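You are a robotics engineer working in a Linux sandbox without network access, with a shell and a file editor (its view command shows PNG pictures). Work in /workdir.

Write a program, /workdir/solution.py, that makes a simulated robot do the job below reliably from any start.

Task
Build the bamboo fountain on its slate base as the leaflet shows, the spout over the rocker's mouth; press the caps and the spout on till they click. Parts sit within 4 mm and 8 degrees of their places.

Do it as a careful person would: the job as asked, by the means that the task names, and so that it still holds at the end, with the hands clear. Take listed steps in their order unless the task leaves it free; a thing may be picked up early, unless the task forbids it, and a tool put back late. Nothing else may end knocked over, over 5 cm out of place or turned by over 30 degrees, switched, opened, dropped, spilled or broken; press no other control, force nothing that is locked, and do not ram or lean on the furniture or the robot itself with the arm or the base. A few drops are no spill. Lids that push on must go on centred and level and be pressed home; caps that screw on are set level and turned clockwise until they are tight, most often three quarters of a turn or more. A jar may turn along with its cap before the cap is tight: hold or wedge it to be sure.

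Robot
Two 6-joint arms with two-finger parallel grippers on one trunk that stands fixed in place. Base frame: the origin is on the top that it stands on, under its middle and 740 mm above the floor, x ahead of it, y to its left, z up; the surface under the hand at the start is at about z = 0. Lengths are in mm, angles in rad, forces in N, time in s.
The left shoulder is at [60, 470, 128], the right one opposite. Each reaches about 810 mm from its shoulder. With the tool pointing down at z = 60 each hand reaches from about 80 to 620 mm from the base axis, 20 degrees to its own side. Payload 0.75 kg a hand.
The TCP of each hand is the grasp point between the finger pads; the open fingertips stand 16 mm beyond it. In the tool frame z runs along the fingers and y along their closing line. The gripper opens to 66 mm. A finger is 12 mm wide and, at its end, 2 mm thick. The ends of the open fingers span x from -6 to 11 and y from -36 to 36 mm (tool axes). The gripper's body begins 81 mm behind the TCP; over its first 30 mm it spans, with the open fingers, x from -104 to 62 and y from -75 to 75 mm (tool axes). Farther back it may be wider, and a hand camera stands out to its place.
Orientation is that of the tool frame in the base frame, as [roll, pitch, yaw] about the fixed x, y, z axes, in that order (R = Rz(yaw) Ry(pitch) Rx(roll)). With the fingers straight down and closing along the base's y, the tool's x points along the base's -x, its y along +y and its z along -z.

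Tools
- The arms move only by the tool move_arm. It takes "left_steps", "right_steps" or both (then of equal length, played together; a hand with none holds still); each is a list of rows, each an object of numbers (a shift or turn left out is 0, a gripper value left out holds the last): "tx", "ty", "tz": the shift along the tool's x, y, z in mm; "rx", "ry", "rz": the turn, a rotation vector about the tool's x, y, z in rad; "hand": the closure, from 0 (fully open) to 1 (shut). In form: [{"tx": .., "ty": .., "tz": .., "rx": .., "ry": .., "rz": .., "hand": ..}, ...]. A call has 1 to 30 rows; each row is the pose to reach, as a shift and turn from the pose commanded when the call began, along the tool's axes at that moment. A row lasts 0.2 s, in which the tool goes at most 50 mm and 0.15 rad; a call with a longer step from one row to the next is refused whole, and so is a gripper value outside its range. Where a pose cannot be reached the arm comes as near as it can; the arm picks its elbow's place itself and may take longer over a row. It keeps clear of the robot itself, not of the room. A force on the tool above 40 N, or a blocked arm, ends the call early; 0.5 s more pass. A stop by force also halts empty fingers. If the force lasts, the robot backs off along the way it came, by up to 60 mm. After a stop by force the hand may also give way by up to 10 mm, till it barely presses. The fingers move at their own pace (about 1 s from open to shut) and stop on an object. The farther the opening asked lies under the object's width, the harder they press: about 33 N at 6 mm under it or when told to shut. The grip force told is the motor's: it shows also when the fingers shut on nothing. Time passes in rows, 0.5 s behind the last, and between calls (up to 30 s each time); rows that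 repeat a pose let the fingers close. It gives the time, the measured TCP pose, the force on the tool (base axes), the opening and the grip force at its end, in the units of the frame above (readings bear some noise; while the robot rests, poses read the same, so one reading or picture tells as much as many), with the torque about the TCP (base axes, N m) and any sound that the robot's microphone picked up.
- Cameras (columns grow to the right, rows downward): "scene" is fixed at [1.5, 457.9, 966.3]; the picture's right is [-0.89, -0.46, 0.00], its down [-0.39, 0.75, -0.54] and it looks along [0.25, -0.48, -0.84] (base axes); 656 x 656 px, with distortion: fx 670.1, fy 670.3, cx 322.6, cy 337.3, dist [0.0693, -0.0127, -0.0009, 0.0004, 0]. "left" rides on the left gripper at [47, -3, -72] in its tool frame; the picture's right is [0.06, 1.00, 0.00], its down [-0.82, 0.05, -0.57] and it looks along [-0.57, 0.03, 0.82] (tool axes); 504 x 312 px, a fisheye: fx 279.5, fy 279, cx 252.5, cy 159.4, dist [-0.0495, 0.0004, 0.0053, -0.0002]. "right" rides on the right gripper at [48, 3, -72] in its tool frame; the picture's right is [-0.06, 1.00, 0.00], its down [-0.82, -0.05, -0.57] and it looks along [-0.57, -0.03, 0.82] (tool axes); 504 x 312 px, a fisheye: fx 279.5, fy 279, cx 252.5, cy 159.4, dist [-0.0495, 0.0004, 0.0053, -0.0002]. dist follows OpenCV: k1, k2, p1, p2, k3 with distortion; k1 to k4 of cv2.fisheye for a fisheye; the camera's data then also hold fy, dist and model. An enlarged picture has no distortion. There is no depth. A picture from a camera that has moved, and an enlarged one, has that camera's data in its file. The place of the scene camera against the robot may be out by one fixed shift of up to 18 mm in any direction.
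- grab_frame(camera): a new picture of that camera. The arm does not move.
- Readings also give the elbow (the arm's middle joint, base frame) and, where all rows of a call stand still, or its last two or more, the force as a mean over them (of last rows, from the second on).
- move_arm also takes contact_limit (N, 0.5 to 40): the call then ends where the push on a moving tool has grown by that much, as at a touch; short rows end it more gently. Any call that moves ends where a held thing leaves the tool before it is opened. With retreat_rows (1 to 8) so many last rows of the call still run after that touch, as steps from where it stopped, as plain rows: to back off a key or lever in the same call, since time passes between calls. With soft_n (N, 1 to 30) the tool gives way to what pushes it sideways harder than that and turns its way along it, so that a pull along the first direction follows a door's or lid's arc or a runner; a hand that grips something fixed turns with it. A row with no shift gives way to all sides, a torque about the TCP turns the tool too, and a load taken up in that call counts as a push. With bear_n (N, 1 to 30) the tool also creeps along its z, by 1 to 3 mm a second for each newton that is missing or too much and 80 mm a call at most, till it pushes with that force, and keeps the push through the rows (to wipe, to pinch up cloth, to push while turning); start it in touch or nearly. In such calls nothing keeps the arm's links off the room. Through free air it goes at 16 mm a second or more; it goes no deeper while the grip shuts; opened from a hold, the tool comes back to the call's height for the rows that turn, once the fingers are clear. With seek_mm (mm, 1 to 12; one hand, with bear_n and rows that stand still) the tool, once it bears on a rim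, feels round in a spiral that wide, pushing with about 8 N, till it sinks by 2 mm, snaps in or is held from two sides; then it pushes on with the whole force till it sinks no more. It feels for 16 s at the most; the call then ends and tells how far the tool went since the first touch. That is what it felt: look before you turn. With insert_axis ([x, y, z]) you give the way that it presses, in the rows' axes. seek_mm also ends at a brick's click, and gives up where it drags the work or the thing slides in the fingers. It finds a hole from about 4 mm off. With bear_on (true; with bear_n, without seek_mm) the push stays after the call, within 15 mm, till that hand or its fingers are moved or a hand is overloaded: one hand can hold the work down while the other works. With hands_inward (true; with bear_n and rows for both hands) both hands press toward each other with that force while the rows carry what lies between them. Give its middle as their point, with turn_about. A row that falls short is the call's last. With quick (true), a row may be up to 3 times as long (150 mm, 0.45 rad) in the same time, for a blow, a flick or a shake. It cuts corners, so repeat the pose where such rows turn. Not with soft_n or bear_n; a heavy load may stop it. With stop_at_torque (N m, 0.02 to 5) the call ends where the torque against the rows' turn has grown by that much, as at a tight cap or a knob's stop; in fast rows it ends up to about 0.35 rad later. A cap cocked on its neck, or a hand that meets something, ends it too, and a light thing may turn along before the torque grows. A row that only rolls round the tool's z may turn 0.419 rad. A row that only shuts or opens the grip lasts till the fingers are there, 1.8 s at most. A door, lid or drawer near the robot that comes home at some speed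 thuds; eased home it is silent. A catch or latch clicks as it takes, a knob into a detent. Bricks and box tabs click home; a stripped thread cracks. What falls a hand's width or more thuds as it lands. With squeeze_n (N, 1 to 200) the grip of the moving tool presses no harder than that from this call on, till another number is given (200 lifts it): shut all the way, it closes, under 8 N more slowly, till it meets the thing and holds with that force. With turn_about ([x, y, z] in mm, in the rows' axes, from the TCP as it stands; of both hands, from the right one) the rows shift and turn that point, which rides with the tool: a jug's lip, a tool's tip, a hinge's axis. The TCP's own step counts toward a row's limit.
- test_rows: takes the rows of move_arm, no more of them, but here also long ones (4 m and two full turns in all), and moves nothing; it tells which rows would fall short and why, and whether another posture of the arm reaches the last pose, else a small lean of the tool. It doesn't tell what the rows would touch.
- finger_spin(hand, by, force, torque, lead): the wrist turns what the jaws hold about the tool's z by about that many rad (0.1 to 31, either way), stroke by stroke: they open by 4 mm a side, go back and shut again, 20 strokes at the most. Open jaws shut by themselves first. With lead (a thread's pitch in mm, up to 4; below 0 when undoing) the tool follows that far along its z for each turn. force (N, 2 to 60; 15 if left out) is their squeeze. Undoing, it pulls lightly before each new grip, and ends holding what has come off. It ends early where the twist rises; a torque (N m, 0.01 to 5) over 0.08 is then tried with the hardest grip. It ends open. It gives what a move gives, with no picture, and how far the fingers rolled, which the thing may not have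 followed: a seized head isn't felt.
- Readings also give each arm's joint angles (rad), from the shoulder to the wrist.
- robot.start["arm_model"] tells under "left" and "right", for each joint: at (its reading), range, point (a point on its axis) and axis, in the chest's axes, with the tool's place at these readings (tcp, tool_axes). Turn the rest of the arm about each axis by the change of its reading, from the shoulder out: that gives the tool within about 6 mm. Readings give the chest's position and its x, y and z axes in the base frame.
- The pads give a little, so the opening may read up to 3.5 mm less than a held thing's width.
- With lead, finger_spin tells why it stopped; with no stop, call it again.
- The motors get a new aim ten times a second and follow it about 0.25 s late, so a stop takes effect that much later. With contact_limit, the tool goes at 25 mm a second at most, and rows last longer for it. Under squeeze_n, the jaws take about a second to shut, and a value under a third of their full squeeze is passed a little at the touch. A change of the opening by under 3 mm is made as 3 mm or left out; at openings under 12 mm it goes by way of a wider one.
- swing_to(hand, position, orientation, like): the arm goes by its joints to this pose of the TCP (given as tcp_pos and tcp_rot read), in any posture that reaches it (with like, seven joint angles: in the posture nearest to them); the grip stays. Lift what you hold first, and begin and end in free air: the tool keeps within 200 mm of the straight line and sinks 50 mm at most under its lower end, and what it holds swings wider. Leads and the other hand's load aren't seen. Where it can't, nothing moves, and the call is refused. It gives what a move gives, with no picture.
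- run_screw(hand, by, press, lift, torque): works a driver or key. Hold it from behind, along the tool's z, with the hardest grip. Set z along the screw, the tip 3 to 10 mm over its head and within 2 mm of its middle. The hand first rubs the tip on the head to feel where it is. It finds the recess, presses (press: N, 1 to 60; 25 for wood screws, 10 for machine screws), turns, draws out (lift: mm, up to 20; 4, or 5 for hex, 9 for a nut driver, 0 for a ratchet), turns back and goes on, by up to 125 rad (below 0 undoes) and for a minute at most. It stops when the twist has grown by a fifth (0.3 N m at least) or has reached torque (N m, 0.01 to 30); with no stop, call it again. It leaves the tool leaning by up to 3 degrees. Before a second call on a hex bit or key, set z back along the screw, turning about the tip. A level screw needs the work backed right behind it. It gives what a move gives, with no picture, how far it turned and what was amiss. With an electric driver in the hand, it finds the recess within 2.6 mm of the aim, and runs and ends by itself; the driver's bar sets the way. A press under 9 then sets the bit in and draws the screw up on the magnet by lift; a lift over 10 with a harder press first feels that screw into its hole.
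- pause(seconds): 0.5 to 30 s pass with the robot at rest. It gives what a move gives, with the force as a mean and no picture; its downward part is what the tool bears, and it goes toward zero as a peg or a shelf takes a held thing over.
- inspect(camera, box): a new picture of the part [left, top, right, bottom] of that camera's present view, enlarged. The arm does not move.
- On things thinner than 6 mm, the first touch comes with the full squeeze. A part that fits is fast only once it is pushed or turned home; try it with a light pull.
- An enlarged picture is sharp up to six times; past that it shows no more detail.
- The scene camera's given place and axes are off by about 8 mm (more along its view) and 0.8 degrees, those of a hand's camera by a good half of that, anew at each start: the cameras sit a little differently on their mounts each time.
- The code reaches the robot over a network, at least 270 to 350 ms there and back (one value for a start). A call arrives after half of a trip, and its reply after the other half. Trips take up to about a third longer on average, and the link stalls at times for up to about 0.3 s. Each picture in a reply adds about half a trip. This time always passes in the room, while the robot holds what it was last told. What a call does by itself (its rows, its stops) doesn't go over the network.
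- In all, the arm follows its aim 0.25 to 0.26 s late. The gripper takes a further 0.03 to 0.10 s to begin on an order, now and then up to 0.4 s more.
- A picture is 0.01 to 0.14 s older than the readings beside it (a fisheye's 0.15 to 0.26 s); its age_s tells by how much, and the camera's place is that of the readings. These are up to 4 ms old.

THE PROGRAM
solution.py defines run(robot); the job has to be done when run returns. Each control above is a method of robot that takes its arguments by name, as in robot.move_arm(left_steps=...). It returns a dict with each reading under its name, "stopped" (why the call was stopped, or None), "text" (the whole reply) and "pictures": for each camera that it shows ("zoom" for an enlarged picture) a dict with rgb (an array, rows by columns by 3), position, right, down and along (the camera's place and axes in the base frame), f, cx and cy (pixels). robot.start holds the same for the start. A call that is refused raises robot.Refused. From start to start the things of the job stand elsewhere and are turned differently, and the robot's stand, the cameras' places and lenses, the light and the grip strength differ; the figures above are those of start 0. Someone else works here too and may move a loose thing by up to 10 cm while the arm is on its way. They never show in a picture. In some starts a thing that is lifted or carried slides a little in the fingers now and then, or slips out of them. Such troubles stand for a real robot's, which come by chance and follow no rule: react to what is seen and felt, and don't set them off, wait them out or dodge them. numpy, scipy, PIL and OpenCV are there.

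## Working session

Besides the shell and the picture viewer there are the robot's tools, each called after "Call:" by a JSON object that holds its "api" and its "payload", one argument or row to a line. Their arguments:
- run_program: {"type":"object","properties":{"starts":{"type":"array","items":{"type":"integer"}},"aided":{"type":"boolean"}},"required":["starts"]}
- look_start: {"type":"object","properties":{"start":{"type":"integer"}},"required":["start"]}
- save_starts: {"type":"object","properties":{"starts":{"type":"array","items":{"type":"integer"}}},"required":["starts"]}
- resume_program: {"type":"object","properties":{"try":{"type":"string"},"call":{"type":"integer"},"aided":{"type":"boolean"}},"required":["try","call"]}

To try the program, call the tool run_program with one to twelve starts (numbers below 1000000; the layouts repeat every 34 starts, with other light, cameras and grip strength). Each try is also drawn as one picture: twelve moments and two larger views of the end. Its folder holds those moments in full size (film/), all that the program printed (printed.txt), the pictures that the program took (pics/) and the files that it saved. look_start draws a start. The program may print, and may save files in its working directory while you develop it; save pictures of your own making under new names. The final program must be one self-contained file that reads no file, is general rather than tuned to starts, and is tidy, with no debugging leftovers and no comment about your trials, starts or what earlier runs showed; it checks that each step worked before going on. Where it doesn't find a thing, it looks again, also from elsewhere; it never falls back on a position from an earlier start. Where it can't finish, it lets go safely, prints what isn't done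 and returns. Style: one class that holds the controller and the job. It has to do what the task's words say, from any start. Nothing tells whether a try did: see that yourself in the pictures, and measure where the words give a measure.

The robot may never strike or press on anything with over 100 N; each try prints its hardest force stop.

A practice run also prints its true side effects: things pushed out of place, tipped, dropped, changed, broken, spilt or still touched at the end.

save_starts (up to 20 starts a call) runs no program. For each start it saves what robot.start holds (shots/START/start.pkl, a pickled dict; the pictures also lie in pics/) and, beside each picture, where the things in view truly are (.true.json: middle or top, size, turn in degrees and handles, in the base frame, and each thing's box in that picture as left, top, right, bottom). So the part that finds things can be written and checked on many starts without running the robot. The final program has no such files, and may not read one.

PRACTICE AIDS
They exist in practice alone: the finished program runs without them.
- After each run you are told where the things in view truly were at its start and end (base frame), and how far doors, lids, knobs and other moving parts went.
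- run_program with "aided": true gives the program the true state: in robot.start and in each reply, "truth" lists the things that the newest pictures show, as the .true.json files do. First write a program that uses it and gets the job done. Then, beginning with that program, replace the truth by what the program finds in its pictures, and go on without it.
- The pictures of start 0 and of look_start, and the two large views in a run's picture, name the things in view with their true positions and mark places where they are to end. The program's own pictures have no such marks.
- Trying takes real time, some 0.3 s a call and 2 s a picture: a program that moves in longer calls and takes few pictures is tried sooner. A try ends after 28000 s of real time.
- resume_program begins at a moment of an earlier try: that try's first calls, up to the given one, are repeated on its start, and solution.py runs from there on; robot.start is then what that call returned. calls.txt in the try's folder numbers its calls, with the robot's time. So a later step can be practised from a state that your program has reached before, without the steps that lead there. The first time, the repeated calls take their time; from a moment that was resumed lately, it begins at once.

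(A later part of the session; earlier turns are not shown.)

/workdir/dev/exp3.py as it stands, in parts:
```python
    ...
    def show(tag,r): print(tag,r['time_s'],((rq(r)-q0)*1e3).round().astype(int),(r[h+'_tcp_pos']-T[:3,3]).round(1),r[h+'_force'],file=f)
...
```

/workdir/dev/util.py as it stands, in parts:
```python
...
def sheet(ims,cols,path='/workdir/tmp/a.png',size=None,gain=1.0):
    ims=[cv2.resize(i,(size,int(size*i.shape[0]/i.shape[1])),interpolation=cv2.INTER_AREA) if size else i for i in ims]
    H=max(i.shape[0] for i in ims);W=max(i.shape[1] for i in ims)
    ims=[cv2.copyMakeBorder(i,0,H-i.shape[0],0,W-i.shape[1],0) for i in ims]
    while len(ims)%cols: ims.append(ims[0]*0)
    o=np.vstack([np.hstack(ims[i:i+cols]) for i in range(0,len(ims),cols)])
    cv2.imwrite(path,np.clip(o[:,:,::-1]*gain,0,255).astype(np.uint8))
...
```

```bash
                    self.things.append(Bag(kind=kind, T=finding.T, built=False))
                    missing.pop([kind is other for other in missing].index(True))
                    self.dev_found(finding)  #dev
            if len(missing) in (0, count):
                break
        return missing

    def in_hole(self, kind, T):
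        """Whether an upright thing overlaps nothing but the board that it is stuck in."""
        points = apply(T, kind.form.filling)
        points = points[points[:, 2] > SLAB]
        return T[2, 2] > 0.9 and len(points) > 50 and clearance(points, 0, self.standing(), 1) > -3

    def scene_views(self, spots):
        """Enlarged views of the scene camera that cover some spots on the table."""
        low, high = spots.min(0), spots.max(0)
        counts = np.maximum(np.ceil((high - low)[:2] / 390), 1)
        size = (high - low)[:2] / counts
        tiles = [block(low[0] + size[0] * np.array([i, i + 0.5, i + 1]), low[1] + size[1] * np.array([j, j + 0.5, j + 1]), (0, 70))
                 for i in range(int(counts[0])) for j in range(int(counts[1]))]
        return [view for view in (self.look(None, tile, 25) for tile in tiles) if view]

    def hand_views(self, spots, most):
        """Views of the hand cameras from above that cover as many of some spots as they can."""
        views, unseen = [], np.ones(len(spots), bool)
        for arm in self.arms:
            own = spots[:, 1] * np.sign(arm.shoulder[1]) > -40
            moved = False
            for _ in range(most):
                wanted = spots[unseen & own] + (SLAB + 3) * Z
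                if len(wanted) < 0.03 * len(spots) + 1:
                    break
                screens = self.standing() + self.fixtures()

                def gain(q):
                    camera = self.camera(arm, q)
                    local = apply(inv(camera), wanted)
                    inside = (np.abs(local[:, :2]).max(1) < 0.62 * local[:, 2]) & (local[:, 2] < 520)
                    return (~hidden(wanted[inside], camera[:3, 3], screens + self.arm_bodies(arm, q, SPAN))).sum()

                arm.trim = np.eye(4)
                choices = sorted((q for target in self.random.choice(wanted, 8)
                                  for q in self.viewpoints(arm, target, (300, 430), (0.8, 1.55), 5)), key=gain)[::-1]
                if not choices or gain(choices[0]) < 0.015 * len(spots) or not self.go_to_any(arm, choices[:5]):
                    break
                views.append(self.look(arm, apply(self.camera(arm), oblong(300, 300, 200))))
                inner = Bag(f=1.15 * views[-1].f, centre=views[-1].centre, size=views[-1].size)
                unseen &= ~visible(inner, views[-1].camera, spots + (SLAB + 3) * Z, screens + views[-1].robot)[1]
                moved = True
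            if moved:
                self.watch(arm, apply(self.base.T, oblong(240, 120, 40)))
        return views

    def search(self, kinds, near=None):
        """Looks for things, first round where they were last known to be, then all over the table."""
        spots = self.table_spots()
        areas = [spots] * 3 if near is None else [spots[np.linalg.norm((spots - near)[:, :2], axis=1) < 170]] * 2 + [spots] * 2
        views = []
        for area in areas:
            if kinds and len(area):
                views += self.hand_views(area, 6 if len(area) > 100 else 2) + self.scene_views(area)
                self.dev_dump(kinds, views)  #dev
                kinds = self.recognise([kind for kind in kinds if not kind.grips], views) \
                    + self.recognise([kind for kind in kinds if kind.grips], views)
        return kinds

    def survey(self):
        self.learn_table()
        self.wake()
        self.find_base()
        self.find_leaflet()
        for arm in self.arms:
            self.calibrate(arm)
        self.search([HOLDER, *CANES, RAIL, COLUMN, COLLAR, STONE, BOWL, POST, POST, ROCKER, CAP, CAP, SPOUT])
        self.floor = 0

    def find_leaflet(self):
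        """Finds the leaflet's board, which stands behind the base, so that the arms keep clear of it."""
        view = self.look(None, block((450, 850), (-450, 0, 450), (0, 280)) + self.base.T[1, 3] * Y, 0)
        results = [fit([(view, LEAFLET.form, view.robot)], lambda x, T=T: [(view.camera, T @ twist(x))],
                       spread_of([60, 60, 1, 0.003, 0.003, 0.2]), (60, 40, 25, 15, 8, 5))
                   for T in (pose(self.base.T[:3, 3] + [x, y, 0]) for x in (200, 270) for y in (-150, -75, 0, 75, 150))]
        best = max(results, key=lambda result: result.lines[0].match * result.lines[0].seen)
        self.dev_show("leaflet", [view], best)  #dev
        if best.lines[0].match > 0.25:
            self.things.append(Bag(kind=LEAFLET, T=best.poses[0][1], built=False))
E
cat >> src/c_parts.py <<'E'
CANE_FOOT = 6.0


def offset(kind, T, U):
    """Distance of the middles and angle between two poses of a kind of thing, its symmetry allowed for."""
    shift = np.linalg.norm(apply(T, kind.form.centre) - apply(U, kind.form.centre))
    if not kind.turns:
        return shift, angle_between(T[:3, 2], U[:3, 2])
    return shift, min(np.linalg.norm(rotvec(inv(T) @ U @ spin(2 * np.pi * k / kind.turns))) for k in range(kind.turns))


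def alike(kind, T, U, shift, angle):
    return (np.array(offset(kind, T, U)) < [shift, angle]).all()
E
cat > src/y_dev.py <<'E'

    #dev-begin
    dev_miss = []
    dev_count = 0

    def dev(self, *a):
        import time
        np.set_printoptions(precision=3, suppress=True, linewidth=220)
        print("[%6.1f c%4.0f]" % (self.reply["time_s"], time.process_time()), *[round(float(k), 2) if isinstance(k, (float, np.floating)) else k for k in a],
              file=open("log.txt", "a"))

    def dev_reply(self, arm):
        extra = [l for l in self.reply["text"].split("\n") if not l.startswith(("time_s", "left_", "right_", "chest", "stops so far", "hardest press"))]
        if extra or self.reply["stopped"]:
            self.dev("   reply:", arm.side, self.reply["stopped"], extra, arm.q)

    def dev_show(self, name, views, result, pairs=None):
        self.dev_count += 1
        ims = []
        for k, view in enumerate(views):
            im = view.rgb.copy()
            for l in ([result.lines[k]] if pairs is None else [l for l, p in zip(result.lines, pairs) if p[0] is view]):
                if len(l.at):
                    ok = ((abs(l.offset) < np.maximum(1.2, .6 * l.zoom)[:, None]) * l.strength).max(1) > .1
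                    u = (l.pixels + .5).astype(int)
                    im[u[:, 1], u[:, 0]] = np.where(ok[:, None], [0, 255, 255], [255, 0, 0])
            ims.append(cv2.copyMakeBorder(im, 0, 656 - len(im), 0, 0, 0))
        cv2.imwrite("v%03d_%s.jpg" % (self.dev_count, name.replace(" ", "_")), np.hstack(ims)[:, :, ::-1], [cv2.IMWRITE_JPEG_QUALITY, 92, cv2.IMWRITE_JPEG_SAMPLING_FACTOR, cv2.IMWRITE_JPEG_SAMPLING_FACTOR_444])
        self.dev("  v%03d" % self.dev_count, name, " ".join("%.2f/%d" % (l.match, l.seen) for l in result.lines[:4]), "strain", result.strain)

    def dev_findings(self, findings):
        self.dev("  findings", len(findings))
        self.last_findings = findings

    def dev_found(self, f):
        self.dev("found", f.kind.name, np.round(apply(f.T, f.kind.form.centre), 1), "z", np.round(f.T[:3, 2], 2), "fill", f.fill, "match", f.match, "shown", f.shown)

    def dev_state(self):
        import copy
        return {k: v for k, v in vars(self).items() if k not in ("robot", "things", "base", "last_findings", "reply", "steps")}, \
            [dict(vars(t), kind=t.kind.name) for t in self.things]

    def dev_dump(self, kinds, views):
        import pickle
        self.dev_count += 1
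        pickle.dump((self.dev_state(), [k.name for k in kinds],
                     [dict(rgb=cv2.imencode(".png", v.rgb)[1], f=v.f, cx=v.centre[0] + .35, cy=v.centre[1] + .35, camera=v.camera, balance=v.balance, arm=v.arm, robot=v.robot) for v in views]),
                    open("search%03d.pkl" % self.dev_count, "wb"))
    #dev-end
E
cat > src/z_run.py <<'E'


def run(robot):
    FountainBuilder(robot).survey()
E
cat > build.py <<'E'
import glob,sys,re
s=''.join(open(f).read() for f in sorted(glob.glob('/workdir/src/*.py')))
if 'final' in sys.argv:
    s=re.sub(r'\n *#dev-begin.*?#dev-end\n','',s,flags=re.S)
    s=''.join(l for l in s.splitlines(True) if not l.rstrip().endswith('#dev'))
compile(s,'solution.py','exec'); open('/workdir/solution.py','w').write(s); print(len(s.splitlines()),'lines')
E
python build.py
```

```text
1320 lines
```

Call:
{"api": "run_program", "payload": {
  "starts": [0,1]
}}

```text
start 0: the program crashed; ended at 18 s after 7 calls; force stops 0; side effects: none; picture: runs/008_start0/film.png
truly, at the start (base frame, mm): catch bowl middle [314.0, -642.0, 15.0], turned 52.0 degrees; knocking stone middle [656.0, -410.0, 18.0], turned 152.0 degrees; forked post middle [509.0, 248.0, 14.0], turned 151.0 degrees; forked post middle [395.0, 312.0, 14.0], turned -121.0 degrees; bamboo rocker middle [470.0, -446.0, 15.0], turned -91.0 degrees; bamboo column middle [279.0, -469.0, 50.0], turned -143.0 degrees; corded collar middle [226.0, -233.0, 7.0], turned 105.0 degrees; short cane middle [155.0, 319.0, 33.0], turned 85.0 degrees; medium cane middle [285.0, 193.0, 48.0], turned -90.0 degrees; long cane middle [285.0, 147.0, 57.0], turned -90.0 degrees; longest cane middle [285.0, 239.0, 66.0], turned -90.0 degrees; fence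 rail middle [127.0, 92.0, 6.0], turned 42.0 degrees; post cap middle [362.0, -422.0, 11.0], turned 83.0 degrees; post cap middle [143.0, -229.0, 11.0], turned 39.0 degrees; bamboo spout middle [138.0, -108.0, 12.0], turned 146.0 degrees; slate base middle [357.0, -120.0, 80.0], turned -90.0 degrees
truly, at the end (base frame, mm): catch bowl middle [314.0, -642.0, 15.0], turned 52.0 degrees; knocking stone middle [656.0, -410.0, 18.0], turned 152.0 degrees; forked post middle [509.0, 248.0, 14.0], turned 151.0 degrees; forked post middle [395.0, 312.0, 14.0], turned -121.0 degrees; bamboo rocker middle [470.0, -446.0, 15.0], turned -91.0 degrees; bamboo column middle [279.0, -469.0, 50.0], turned -143.0 degrees; corded collar middle [226.0, -233.0, 7.0], turned 105.0 degrees; short cane middle [155.0, 319.0, 33.0], turned 85.0 degrees; medium cane middle [285.0, 193.0, 48.0], turned -90.0 degrees; long cane middle [285.0, 147.0, 57.0], turned -90.0 degrees; longest cane middle [285.0, 239.0, 66.0], turned -90.0 degrees; fence rail middle [127.0, 92.0, 6.0], turned 42.0 degrees; post cap middle [362.0, -422.0, 11.0], turned 83.0 degrees; post cap middle [143.0, -229.0, 11.0], turned 39.0 degrees; bamboo spout middle [138.0, -108.0, 12.0], turned 146.0 degrees; bamboo holder middle [320.0, 170.0, 11.0], turned -90.0 degrees
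Traceback (most recent call last):
  File "solution.py", line 1320, in run
    FountainBuilder(robot).survey()
    ~~~~~~~~~~~~~~~~~~~~~~~~~~~~~^^
  File "solution.py", line 1251, in survey
    self.find_base()
    ~~~~~~~~~~~~~~^^
  File "solution.py", line 1008, in find_base
    view = self.look(None, middle, 120)
  File "solution.py", line 929, in look
    picture = self.note(self.robot.inspect(camera=name, box=np.append(corner, corner + side).tolist()))["pictures"]["zoom"]
              ~~~~~~~~~^^^^^^^^^^^^^^^^^^^^^^^^^^^^^^^^^^^^^^^^^^^^^^^^^^^^^^^^^^^^^^^^^^^^^^^^^^^^^^^^
  File "solution.py", line 725, in note
    roll, pitch, yaw = reply[arm.side + "_tcp_rot"]
                       ~~~~~^^^^^^^^^^^^^^^^^^^^^^^
KeyError: 'left_tcp_rot'

start 1: the program crashed; ended at 16 s after 7 calls; force stops 0; side effects: none; picture: runs/008_start1/film.png
truly, at the start (base frame, mm): catch bowl middle [322.0, -335.0, 15.0], turned 59.0 degrees; knocking stone middle [205.0, -50.0, 18.0], turned -3.0 degrees; forked post middle [538.0, 450.0, 14.0], turned 174.0 degrees; forked post middle [532.0, 138.0, 14.0], turned -155.0 degrees; bamboo rocker middle [467.0, -215.0, 15.0], turned -117.0 degrees; bamboo column middle [276.0, -103.0, 50.0], turned -158.0 degrees; corded collar middle [217.0, 43.0, 7.0], turned 17.0 degrees; medium cane middle [284.0, 438.0, 48.0], turned -110.0 degrees; long cane middle [268.0, 394.0, 57.0], turned -110.0 degrees; longest cane middle [300.0, 481.0, 66.0], turned -110.0 degrees; fence rail middle [475.0, 349.0, 6.0], turned 83.0 degrees; post cap middle [330.0, -408.0, 11.0], turned -2.0 degrees; post cap middle [270.0, -207.0, 11.0], turned -159.0 degrees; bamboo spout middle [153.0, 226.0, 12.0], turned -89.0 degrees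; slate base middle [357.0, 80.0, 80.0], turned -90.0 degrees; bamboo holder middle [309.0, 404.0, 11.0], turned -110.0 degrees
truly, at the end (base frame, mm): catch bowl middle [322.0, -335.0, 15.0], turned 59.0 degrees; knocking stone middle [205.0, -50.0, 18.0], turned -3.0 degrees; forked post middle [538.0, 450.0, 14.0], turned 174.0 degrees; forked post middle [532.0, 138.0, 14.0], turned -155.0 degrees; bamboo rocker middle [467.0, -215.0, 15.0], turned -117.0 degrees; bamboo column middle [276.0, -103.0, 50.0], turned -158.0 degrees; corded collar middle [217.0, 43.0, 7.0], turned 17.0 degrees; short cane middle [617.0, 366.0, 33.0], turned 68.0 degrees; medium cane middle [284.0, 438.0, 48.0], turned -110.0 degrees; long cane middle [268.0, 394.0, 57.0], turned -110.0 degrees; longest cane middle [300.0, 481.0, 66.0], turned -110.0 degrees; fence rail middle [475.0, 349.0, 6.0], turned 83.0 degrees; post cap middle [330.0, -408.0, 11.0], turned -2.0 degrees; post cap middle [270.0, -207.0, 11.0], turned -159.0 degrees; bamboo spout middle [153.0, 226.0, 12.0], turned -89.0 degrees; bamboo holder middle [309.0, 404.0, 11.0], turned -110.0 degrees
Traceback (most recent call last):
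  File "solution.py", line 1320, in run
    FountainBuilder(robot).survey()
    ~~~~~~~~~~~~~~~~~~~~~~~~~~~~~^^
  File "solution.py", line 1251, in survey
    self.find_base()
    ~~~~~~~~~~~~~~^^
  File "solution.py", line 1008, in find_base
    view = self.look(None, middle, 120)
  File "solution.py", line 929, in look
    picture = self.note(self.robot.inspect(camera=name, box=np.append(corner, corner + side).tolist()))["pictures"]["zoom"]
              ~~~~~~~~~^^^^^^^^^^^^^^^^^^^^^^^^^^^^^^^^^^^^^^^^^^^^^^^^^^^^^^^^^^^^^^^^^^^^^^^^^^^^^^^^
  File "solution.py", line 725, in note
    roll, pitch, yaw = reply[arm.side + "_tcp_rot"]
                       ~~~~~^^^^^^^^^^^^^^^^^^^^^^^
KeyError: 'left_tcp_rot'
```

```bash
cd /workdir && sed -i 's/picture = self.note(self.robot.inspect(camera=name, box=np.append(corner, corner + side).tolist()))\["pictures"\]/picture = self.robot.inspect(camera=name, box=np.append(corner, corner + side).tolist())["pictures"]/' src/f_look.py && python build.py
```

```text
1320 lines
```

Call:
{"api": "run_program", "payload": {
  "starts": [1]
}}

```text
start 1: the program ran to its end; ended at 525 s after 168 calls; force stops 0; side effects: none; picture: runs/009_start1/film.png
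truly, at the start (base frame, mm): catch bowl middle [322.0, -335.0, 15.0], turned 59.0 degrees; knocking stone middle [205.0, -50.0, 18.0], turned -3.0 degrees; forked post middle [538.0, 450.0, 14.0], turned 174.0 degrees; forked post middle [532.0, 138.0, 14.0], turned -155.0 degrees; bamboo rocker middle [467.0, -215.0, 15.0], turned -117.0 degrees; bamboo column middle [276.0, -103.0, 50.0], turned -158.0 degrees; corded collar middle [217.0, 43.0, 7.0], turned 17.0 degrees; medium cane middle [284.0, 438.0, 48.0], turned -110.0 degrees; long cane middle [268.0, 394.0, 57.0], turned -110.0 degrees; longest cane middle [300.0, 481.0, 66.0], turned -110.0 degrees; fence rail middle [475.0, 349.0, 6.0], turned 83.0 degrees; post cap middle [330.0, -408.0, 11.0], turned -2.0 degrees; post cap middle [270.0, -207.0, 11.0], turned -159.0 degrees; bamboo spout middle [153.0, 226.0, 12.0], turned -89.0 degrees; slate base middle [357.0, 80.0, 80.0], turned -90.0 degrees; bamboo holder middle [309.0, 404.0, 11.0], turned -110.0 degrees
truly, at the end (base frame, mm): catch bowl middle [322.0, -335.0, 15.0], turned 59.0 degrees; knocking stone middle [205.0, -50.0, 18.0], turned -3.0 degrees; forked post middle [538.0, 450.0, 14.0], turned 174.0 degrees; forked post middle [532.0, 138.0, 14.0], turned -155.0 degrees; bamboo rocker middle [467.0, -215.0, 15.0], turned -117.0 degrees; bamboo column middle [276.0, -103.0, 50.0], turned -158.0 degrees; corded collar middle [217.0, 43.0, 7.0], turned 17.0 degrees; short cane middle [617.0, 366.0, 33.0], turned 68.0 degrees; medium cane middle [284.0, 438.0, 48.0], turned -110.0 degrees; long cane middle [268.0, 394.0, 57.0], turned -110.0 degrees; longest cane middle [300.0, 481.0, 66.0], turned -110.0 degrees; fence rail middle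 [475.0, 349.0, 6.0], turned 83.0 degrees; post cap middle [330.0, -408.0, 11.0], turned -2.0 degrees; post cap middle [270.0, -207.0, 11.0], turned -159.0 degrees; bamboo spout middle [153.0, 226.0, 12.0], turned -89.0 degrees; bamboo holder middle [309.0, 404.0, 11.0], turned -110.0 degrees
```

```bash
cd /workdir; cat runs/009_start1/log.txt; ls runs/009_start1
```

```text
[   1.3 c   1]    reply: left None ["left joints allow a turn about the tool's z of: [3.84, -2.094]"] [-0.911  0.349  0.909 -0.     1.908 -0.904]
[   3.8 c   1]    reply: right None ["right joints allow a turn about the tool's z of: [2.094, -3.84]"] [0.911 0.346 0.918 0.    1.899 0.904]
[   9.8 c   1]    reply: left None ["left joints allow a turn about the tool's z of: [4.363, -1.571]"] [ 0.017 -0.7    2.269 -1.19   1.456 -1.323]
[  16.0 c   1]    reply: right None ["right joints allow a turn about the tool's z of: [4.887, -1.047]"] [ 0.073  0.602  0.84   0.639  1.939 -1.873]
[  16.0 c   2]   v001 base 0.90/1012 strain 0.48
[  16.0 c   2]   v002 base 0.90/1008 strain 0.53
[  16.0 c   3]   v003 base 0.90/1008 strain 0.53
[  16.0 c   4]   v004 base 0.90/1008 strain 0.53
[  16.0 c   4]   v005 base 0.90/1008 strain 0.53
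[  16.0 c   4]   v006 leaflet 0.95/771 strain 5.45
[  28.2 c   5]    reply: left None ["left joints allow a turn about the tool's z of: [4.538, -1.396]"] [-0.761  0.593  0.785 -0.442  1.794 -1.607]
[  28.2 c   6]   v007 sight 0.63/1311 strain 0.28
[  36.3 c   6]    reply: left None ["left joints allow a turn about the tool's z of: [1.396, -4.538]"] [-0.92   0.363  1.147 -0.051  1.386  1.499]
[  40.2 c   6]    reply: left None ["left joints allow a turn about the tool's z of: [0.175, -5.76]"] [-0.986  0.26   1.311  0.12   1.204  2.833]
[  40.2 c   6]   v008 sight 0.11/1270 strain 0.69
[  48.2 c   6]    reply: left None ["left joints allow a turn about the tool's z of: [3.142, -2.793]"] [-0.819  0.51   0.888 -0.286  1.749 -0.202]
[  51.0 c   6]    reply: left None ["left joints allow a turn about the tool's z of: [4.014, -1.92]"] [-0.768  0.586  0.757 -0.412  1.913 -1.093]
[  51.0 c   7]   v009 sight 0.68/1140 strain 0.31
[  55.2 c   7]    reply: left None ["left joints allow a turn about the tool's z of: [5.061, -1.047]"] [-0.96   0.307  1.206 -0.159  1.396 -2.005]
[  55.2 c   7]   v010 sight 0.79/1427 strain 0.25
[  62.7 c   7]    reply: left None ["left joints allow a turn about the tool's z of: [2.094, -3.84]"] [-1.229  0.494  0.962  0.51   1.71   0.906]
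[  64.9 c   7]    reply: left None ["left joints allow a turn about the tool's z of: [1.571, -4.363]"] [-1.279  0.525  0.922  0.634  1.768  1.436]
[  64.9 c   8]   v011 sight 0.68/1248 strain 0.1
[  68.8 c   8]    reply: left None ["left joints allow a turn about the tool's z of: [2.094, -3.84]"] [-1.297  0.52   0.883  0.607  1.915  0.881]
[  68.8 c   8]   v012 sight 0.71/1482 strain 0.08
[  76.3 c   8]    reply: left None ["left joints allow a turn about the tool's z of: [4.189, -1.745]"] [-0.236  0.445  1.183 -0.988  1.826 -1.197]
[  77.6 c   8]    reply: left None ["left joints allow a turn about the tool's z of: [4.189, -1.745]"] [-0.223  0.445  1.19  -1.011  1.826 -1.229]
[  77.6 c   8]   v013 sight 0.96/1217 strain 0.17
[  85.2 c   8]    reply: left None ["left joints allow a turn about the tool's z of: [1.745, -4.189]"] [-0.864  0.019  1.587  0.089  1.237  1.196]
[  87.5 c   8]    reply: left None ["left joints allow a turn about the tool's z of: [1.396, -4.538]"] [-0.963 -0.044  1.644  0.265  1.147  1.571]
[  87.5 c   9]   v014 sight 0.82/1260 strain 0.06
[  95.0 c   9]    reply: left None ["left joints allow a turn about the tool's z of: [4.189, -1.92]"] [-0.784 -0.15   1.895 -0.412  0.871 -1.14 ]
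[  97.8 c   9]    reply: left None ["left joints allow a turn about the tool's z of: [4.887, -1.047]"] [-0.733 -0.176  1.958 -0.599  0.798 -1.868]
[  97.8 c   9]   v015 sight 0.89/1431 strain 0.01
[ 101.9 c   9]    reply: left None ["left joints allow a turn about the tool's z of: [5.76, -0.349]"] [-1.756 -0.049  1.71   0.649  1.258 -2.683]
[ 101.9 c   9]   v016 sight 0.82/1483 strain 0.06
[ 109.4 c   9]    reply: left None ["left joints allow a turn about the tool's z of: [1.92, -4.189]"] [-1.251  0.391  1.035  0.452  1.566  1.115]
[ 112.2 c   9]    reply: left None ["left joints allow a turn about the tool's z of: [0.873, -5.061]"] [-1.112  0.508  0.85   0.391  1.646  2.157]
[ 112.2 c   9]   v017 sight 0.82/1153 strain 0.03
[ 119.8 c   9]    reply: left None ["left joints allow a turn about the tool's z of: [2.967, -2.967]"] [-0.278 -0.058  1.812 -0.764  1.548 -0.059]
[ 122.7 c   9]    reply: left None ["left joints allow a turn about the tool's z of: [3.665, -2.269]"] [-0.054 -0.211  2.072 -1.079  1.522 -0.649]
[ 122.7 c   9]   v018 sight 0.87/1305 strain 0.03
[ 130.2 c  10]    reply: left None ["left joints allow a turn about the tool's z of: [1.571, -4.363]"] [-0.955  0.421  0.983  0.19   1.749  1.374]
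[ 132.7 c  10]    reply: left None ["left joints allow a turn about the tool's z of: [1.047, -4.887]"] [-1.171  0.572  0.717  0.503  1.805  1.862]
[ 132.7 c  10]   v019 sight 0.84/1239 strain 0.02
[ 140.3 c  10]    reply: left None ["left joints allow a turn about the tool's z of: [4.014, -1.92]"] [-0.74   0.543  0.744 -0.419  1.876 -1.045]
[ 142.3 c  10]    reply: left None ["left joints allow a turn about the tool's z of: [4.363, -1.571]"] [-0.677  0.541  0.742 -0.552  1.894 -1.456]
[ 142.3 c  10]   v020 sight 0.82/1177 strain 0.03
[ 149.9 c  10]    reply: left None ["left joints allow a turn about the tool's z of: [1.92, -4.014]"] [-1.192  0.152  1.417  0.501  1.463  1.072]
[ 151.0 c  10]    reply: left None ["left joints allow a turn about the tool's z of: [1.92, -4.014]"] [-1.192  0.152  1.417  0.501  1.463  1.072]
[ 151.0 c  10]   v021 sight 0.83/1378 strain 0.02
[ 158.6 c  10]    reply: left None ["left joints allow a turn about the tool's z of: [4.363, -1.571]"] [-0.749 -0.103  1.714 -0.44   1.176 -1.365]
[ 162.0 c  10]    reply: left None ["left joints allow a turn about the tool's z of: [5.061, -0.873]"] [-0.517 -0.009  1.777 -0.773  1.019 -2.15 ]
[ 162.0 c  10]   v022 sight 0.89/1283 strain 0.01
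[ 162.0 c  11] calibrated left [6, 12, 80, 2, 4, 4, 5, 2, 8, 7, 3, 1] [ -0.011   0.002   0.006   0.009  -0.009  -0.002   0.     -0.     -0.002  -0.005  -0.008  -0.      8.495 -17.626  -0.25    0.006  -0.002  -5.308  -4.458   5.301   0.004  -0.004   0.001]
[ 169.8 c  11]    reply: left None ["left joints allow a turn about the tool's z of: [3.665, -2.269]"] [-1.744 -0.661  2.208  0.375  1.604 -0.646]
[ 172.9 c  11]    reply: left None ["left joints allow a turn about the tool's z of: [3.142, -2.793]"] [-2.278 -0.792  2.395  0.901  1.868 -0.213]
[ 178.2 c  11]    reply: right None ["right joints allow a turn about the tool's z of: [5.585, -0.349]"] [ 1.121  0.682  0.625 -0.192  1.449 -2.625]
[ 178.2 c  12]   v023 sight 0.90/571 strain 0.24
[ 185.8 c  12]    reply: right None ["right joints allow a turn about the tool's z of: [2.793, -3.142]"] [0.857 0.339 1.241 0.466 1.255 0.176]
[ 189.0 c  12]    reply: right None ["right joints allow a turn about the tool's z of: [1.92, -4.189]"] [0.773 0.229 1.435 0.679 1.194 1.115]
[ 189.0 c  12]   v024 sight 0.74/1332 strain 0.17
[ 196.6 c  12]    reply: right None ["right joints allow a turn about the tool's z of: [4.014, -1.92]"] [ 1.328  0.208  1.358 -0.586  1.285 -0.988]
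[ 198.8 c  12]    reply: right None ["right joints allow a turn about the tool's z of: [4.363, -1.571]"] [ 1.407  0.283  1.351 -0.764  1.246 -1.37 ]
[ 198.8 c  12]   v025 sight 0.78/1252 strain 0.1
[ 206.3 c  12]    reply: right None ["right joints allow a turn about the tool's z of: [1.571, -4.538]"] [ 1.311  0.574  0.737 -0.148  1.62   1.484]
[ 207.8 c  12]    reply: right None ["right joints allow a turn about the tool's z of: [1.396, -4.538]"] [ 1.306  0.593  0.696 -0.122  1.646  1.592]
[ 207.8 c  13]   v026 sight 0.69/1229 strain 0.03
[ 216.0 c  13]    reply: right None ["right joints allow a turn about the tool's z of: [5.76, -0.175]"] [ 0.133 -0.122  1.901  0.869  1.107 -2.782]
[ 217.0 c  13]    reply: right None ["right joints allow a turn about the tool's z of: [5.76, -0.175]"] [ 0.133 -0.122  1.901  0.873  1.105 -2.784]
[ 217.0 c  13]   v027 sight 0.92/1256 strain 0.06
[ 224.5 c  13]    reply: right None ["right joints allow a turn about the tool's z of: [1.745, -4.189]"] [0.695 0.353 1.19  0.482 1.215 1.159]
[ 227.9 c  13]    reply: right None ["right joints allow a turn about the tool's z of: [0.349, -5.585]"] [0.906 0.529 0.918 0.326 1.264 2.658]
[ 227.9 c  13]   v028 sight 0.91/1321 strain 0.04
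[ 235.6 c  13]    reply: right None ["right joints allow a turn about the tool's z of: [3.316, -2.618]"] [ 1.087  0.609  0.754 -0.127  1.438 -0.286]
[ 240.0 c  13]    reply: right None ["right joints allow a turn about the tool's z of: [4.887, -1.047]"] [ 1.192  0.646  0.677 -0.393  1.529 -1.95 ]
[ 240.0 c  13]   v029 sight 0.81/1125 strain 0.03
[ 243.5 c  14]    reply: right None ["right joints allow a turn about the tool's z of: [5.061, -0.873]"] [ 1.119 -0.068  1.768 -0.382  0.67  -2.107]
[ 243.5 c  14]   v030 sight 0.84/1314 strain 0.02
[ 250.8 c  14]    reply: right None ["right joints allow a turn about the tool's z of: [1.92, -4.014]"] [ 1.63   0.405  1.025 -0.463  1.744  1.011]
[ 250.8 c  14]   v031 sight 0.92/1345 strain 0.01
[ 257.3 c  14]    reply: right None ["right joints allow a turn about the tool's z of: [1.047, -4.887]"] [0.49  0.524 1.072 1.002 1.44  1.953]
[ 257.3 c  14]   v032 sight 0.81/1445 strain 0.02
[ 264.9 c  14]    reply: right None ["right joints allow a turn about the tool's z of: [3.491, -2.618]"] [ 1.121  0.614  0.616 -0.19   1.813 -0.414]
[ 267.4 c  14]    reply: right None ["right joints allow a turn about the tool's z of: [4.014, -1.92]"] [ 1.271  0.635  0.506 -0.485  1.904 -0.997]
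[ 267.4 c  14]   v033 sight 0.83/1292 strain 0.04
[ 274.6 c  15]    reply: right None ["right joints allow a turn about the tool's z of: [1.745, -4.189]"] [ 0.969 -0.03   1.648  0.421  1.005  1.271]
[ 274.6 c  15]   v034 sight 0.73/1301 strain 0.02
[ 282.4 c  15]    reply: right None ["right joints allow a turn about the tool's z of: [4.363, -1.571]"] [ 1.216  0.18   1.403 -0.204  1.028 -1.388]
[ 286.4 c  15]    reply: right None ["right joints allow a turn about the tool's z of: [5.76, -0.349]"] [ 1.337  0.281  1.283 -0.515  1.038 -2.681]
[ 286.4 c  15]   v035 sight 0.73/1423 strain 0.09
[ 286.4 c  15] calibrated right [6, 13, 28, 3, 4, 7, 3, 4, 7, 11, 11, 54] [ -0.016   0.003   0.02    0.015  -0.007  -0.058   0.     -0.     -0.004  -0.      0.004   0.      1.951 -16.995   1.197   0.001  -0.003   6.628  -1.424  -3.171  -0.01   -0.003  -0.002]
[ 294.2 c  15]    reply: right None ["right joints allow a turn about the tool's z of: [3.491, -2.443]"] [ 0.679  0.332  1.283  0.649  1.592 -0.503]
[ 298.9 c  15]    reply: right None ["right joints allow a turn about the tool's z of: [2.094, -3.84]"] [0.106 0.337 1.431 1.244 1.834 0.932]
[ 303.9 c  16]    reply: left None ["left joints allow a turn about the tool's z of: [0.524, -5.411]"] [-0.361  0.033  1.225  0.531  1.634  2.51 ]
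[ 308.0 c  16]    reply: left None ["left joints allow a turn about the tool's z of: [0.524, -5.411]"] [-0.852  0.436  0.607  0.33   1.703  2.412]
[ 315.6 c  16]    reply: left None ["left joints allow a turn about the tool's z of: [4.014, -1.92]"] [-1.157 -0.323  1.51  -0.234  1.515 -1.038]
[ 319.1 c  16]    reply: left None ["left joints allow a turn about the tool's z of: [5.236, -0.698]"] [-1.274 -0.59   1.827 -0.435  1.454 -2.295]
[ 326.6 c  16]    reply: left None ["left joints allow a turn about the tool's z of: [5.236, -0.698]"] [ 1.782 -0.775  2.105 -0.648  1.559 -2.281]
[ 334.5 c  16]    reply: left None ["left joints allow a turn about the tool's z of: [3.665, -2.443]"] [ 0.344 -0.698  1.03  -1.131  1.176 -0.625]
[ 341.5 c  16]    reply: left None ["left joints allow a turn about the tool's z of: [1.745, -4.189]"] [0.258 0.229 1.351 0.422 0.93  1.255]
[ 342.7 c  16]    reply: left None ["left joints allow a turn about the tool's z of: [1.745, -4.189]"] [0.258 0.241 1.354 0.445 0.929 1.267]
[ 349.3 c  17]    reply: left None ["left joints allow a turn about the tool's z of: [3.316, -2.618]"] [-2.046 -0.59   2.381  0.883  1.628 -0.393]
[ 353.1 c  17]    reply: right None ["right joints allow a turn about the tool's z of: [1.222, -4.712]"] [ 0.972 -0.136  1.491  0.344  1.911  1.773]
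[ 360.6 c  17]    reply: right None ["right joints allow a turn about the tool's z of: [5.236, -0.698]"] [ 0.049  0.518  0.737  0.012  1.518 -2.208]
[ 361.9 c  17]    reply: right None ["right joints allow a turn about the tool's z of: [5.236, -0.698]"] [ 0.037  0.52   0.733  0.01   1.506 -2.258]
[ 366.2 c  17]    reply: right None ["right joints allow a turn about the tool's z of: [4.538, -1.396]"] [ 0.148 -0.286  1.794 -0.36   2.002 -1.623]
[ 370.2 c  17]    reply: right None ["right joints allow a turn about the tool's z of: [3.491, -2.443]"] [ 0.716  0.199  1.401 -0.826  1.812 -0.497]
[ 377.6 c  18]    reply: right None ["right joints allow a turn about the tool's z of: [2.094, -3.84]"] [0.017 0.394 1.318 1.25  1.97  0.878]
[ 377.6 c  19]   findings 2
[ 377.6 c  19] found holder [317.6 384.2  11.2] z [-0.  0.  1.] fill 0.88 match 0.85 shown 4.0
[ 377.6 c  55]   findings 150
[ 377.6 c  55] found column [ 282.  -122.7   50. ] z [0.   0.01 1.  ] fill 0.98 match 0.99 shown 3.74
[ 377.6 c  55] found rocker [ 471.4 -238.1   16. ] z [ 0.   -0.01  1.  ] fill 0.95 match 0.84 shown 2.79
[ 377.6 c  55] found post [549.3 430.1  13.5] z [0.11 0.99 0.  ] fill 0.95 match 0.94 shown 4.0
[ 377.6 c  55] found post [542.2 115.6  13.5] z [-0.42  0.91  0.01] fill 0.97 match 0.96 shown 1.0
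[ 377.6 c  55] found spout [158.6 207.3  12.3] z [-0.99  0.12 -0.08] fill 0.98 match 0.87 shown 4.0
[ 377.6 c  55] found stone [213.2 -65.1  17.7] z [0.03 0.06 1.  ] fill 0.99 match 0.81 shown 3.94
[ 377.6 c  55] found bowl [ 327.2 -354.2   14.7] z [-0. -0.  1.] fill 0.73 match 0.97 shown 3.92
[ 377.6 c  55] found collar [223.9  24.1   6.5] z [0.   0.01 1.  ] fill 0.93 match 0.96 shown 4.0
[ 377.6 c  55] found cap [ 332.9 -429.3   11.3] z [0.01 0.   1.  ] fill 0.85 match 0.88 shown 3.49
[ 377.6 c  55] found cap [ 274.5 -226.7   10.8] z [-0.  0.  1.] fill 0.83 match 0.89 shown 3.0
[ 377.6 c  56] found rail [274.9 270.5  27.8] z [0.08 0.22 0.97] fill 0.89 match 0.69 shown 4.0
[ 377.6 c  56] found long cane [310.1 461.6  57.5] z [-0.  0.  1.] fill 0.93 match 0.87 shown 3.45
[ 377.6 c  56] found short cane [626.7 344.5  32.7] z [-0. -0.  1.] fill 0.92 match 0.97 shown 4.0
[ 377.6 c  56] found medium cane [295.  420.   47.9] z [-0.02 -0.04  1.  ] fill 0.9 match 0.82 shown 3.27
[ 377.6 c  56]   findings 0
[ 415.6 c  57]    reply: left None ["left joints allow a turn about the tool's z of: [1.396, -4.538]"] [-1.199 -0.019  1.621  0.913  1.581  1.588]
[ 423.1 c  57]    reply: left None ["left joints allow a turn about the tool's z of: [3.316, -2.618]"] [ 0.106 -0.45   1.766 -0.094  1.822 -0.319]
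[ 427.2 c  57]    reply: left None ["left joints allow a turn about the tool's z of: [4.363, -1.571]"] [ 0.824 -0.689  1.847 -0.653  1.955 -1.354]
[ 435.0 c  57]    reply: left None ["left joints allow a turn about the tool's z of: [2.094, -3.84]"] [-0.424 -0.14   1.251 -0.22   1.829  0.845]
[ 441.4 c  57]    reply: left None ["left joints allow a turn about the tool's z of: [0.175, -5.76]"] [-1.529  0.333  0.726  0.166  1.712  2.761]
[ 449.2 c  57]    reply: left None ["left joints allow a turn about the tool's z of: [2.618, -3.316]"] [-0.607  0.023  1.333 -0.136  1.215  0.36 ]
[ 456.0 c  57]    reply: left None ["left joints allow a turn about the tool's z of: [5.061, -1.047]"] [ 0.304 -0.295  1.962 -0.435  0.707 -2.025]
[ 458.7 c  57]    reply: left None ["left joints allow a turn about the tool's z of: [5.585, -0.349]"] [ 0.518 -0.372  2.105 -0.508  0.592 -2.574]
[ 466.2 c  57]    reply: left None ["left joints allow a turn about the tool's z of: [3.142, -2.793]"] [-0.154  0.082  1.417 -0.016  0.871 -0.192]
[ 473.1 c  57]    reply: left None ["left joints allow a turn about the tool's z of: [0.698, -5.411]"] [-0.869  0.552  0.695  0.513  1.154  2.34 ]
[ 474.2 c  57]    reply: left None ["left joints allow a turn about the tool's z of: [0.698, -5.411]"] [-0.869  0.552  0.695  0.513  1.154  2.34 ]
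[ 480.7 c  58]    reply: left None ["left joints allow a turn about the tool's z of: [1.222, -4.712]"] [ 0.077 -0.592  2.126  0.543  2.028  1.798]
[ 485.4 c  58]    reply: left None ["left joints allow a turn about the tool's z of: [2.618, -3.316]"] [-0.757 -0.838  2.129 -0.077  1.389  0.305]
[ 492.6 c  58]    reply: right None ["right joints allow a turn about the tool's z of: [4.363, -1.571]"] [ 1.08  -0.07   1.7   -0.183  1.667 -1.382]
[ 496.6 c  58]    reply: right None ["right joints allow a turn about the tool's z of: [5.236, -0.698]"] [ 1.552 -0.178  1.958 -0.869  1.482 -2.278]
[ 501.1 c  58]    reply: right None ["right joints allow a turn about the tool's z of: [5.236, -0.698]"] [ 0.627  0.548  1.037 -0.969  1.744 -2.295]
[ 508.7 c  59]    reply: right None ["right joints allow a turn about the tool's z of: [1.222, -4.712]"] [ 2.468 -0.264  1.733  0.084  1.958  1.73 ]
[ 515.2 c  59]    reply: right None ["right joints allow a turn about the tool's z of: [4.363, -1.571]"] [ 1.408  0.244  1.405 -1.031  1.899 -1.459]
[ 521.3 c  59]    reply: right None ["right joints allow a turn about the tool's z of: [4.189, -1.745]"] [ 0.312  0.545  0.768  0.585  1.927 -1.194]
[ 521.3 c  60]   findings 0
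[ 521.3 c  62]   findings 1
[ 521.3 c  62] found longest cane [279.8 380.8  66.2] z [0.1  0.29 0.95] fill 0.86 match 0.87 shown 3.61
calls.txt
film
film.png
log.txt
pics
printed.txt
search036.pkl
search037.pkl
solution.py
v001_base.jpg
v002_base.jpg
v003_base.jpg
v004_base.jpg
v005_base.jpg
v006_leaflet.jpg
v007_sight.jpg
v008_sight.jpg
v009_sight.jpg
v010_sight.jpg
v011_sight.jpg
v012_sight.jpg
v013_sight.jpg
v014_sight.jpg
v015_sight.jpg
v016_sight.jpg
v017_sight.jpg
v018_sight.jpg
v019_sight.jpg
v020_sight.jpg
v021_sight.jpg
v022_sight.jpg
v023_sight.jpg
v024_sight.jpg
v025_sight.jpg
v026_sight.jpg
v027_sight.jpg
v028_sight.jpg
v029_sight.jpg
v030_sight.jpg
v031_sight.jpg
v032_sight.jpg
v033_sight.jpg
v034_sight.jpg
v035_sight.jpg
```

```bash
cd /workdir && sed -i 's/("time_s", "left_", "right_", "chest"/("time_s", "left_", "right_", "left joints allow", "right joints allow", "chest"/' src/y_dev.py && cat > dev/show.py <<'E'
from util import *
# show.py run cols size n1 n2 ...
run,cols,size=sys.argv[1:4]
d=glob.glob(f'/workdir/runs/{run.replace("_","_start")}')[0]
sheet([cv2.imread(glob.glob(f'{d}/v{int(n):03d}_*')[0])[:,:,::-1] for n in sys.argv[4:]],int(cols),size=int(size) or None,gain=1.15)
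E
python dev/show.py 009_1 3 504 6 7 8 11 12 35
```

```text
(no output)
```

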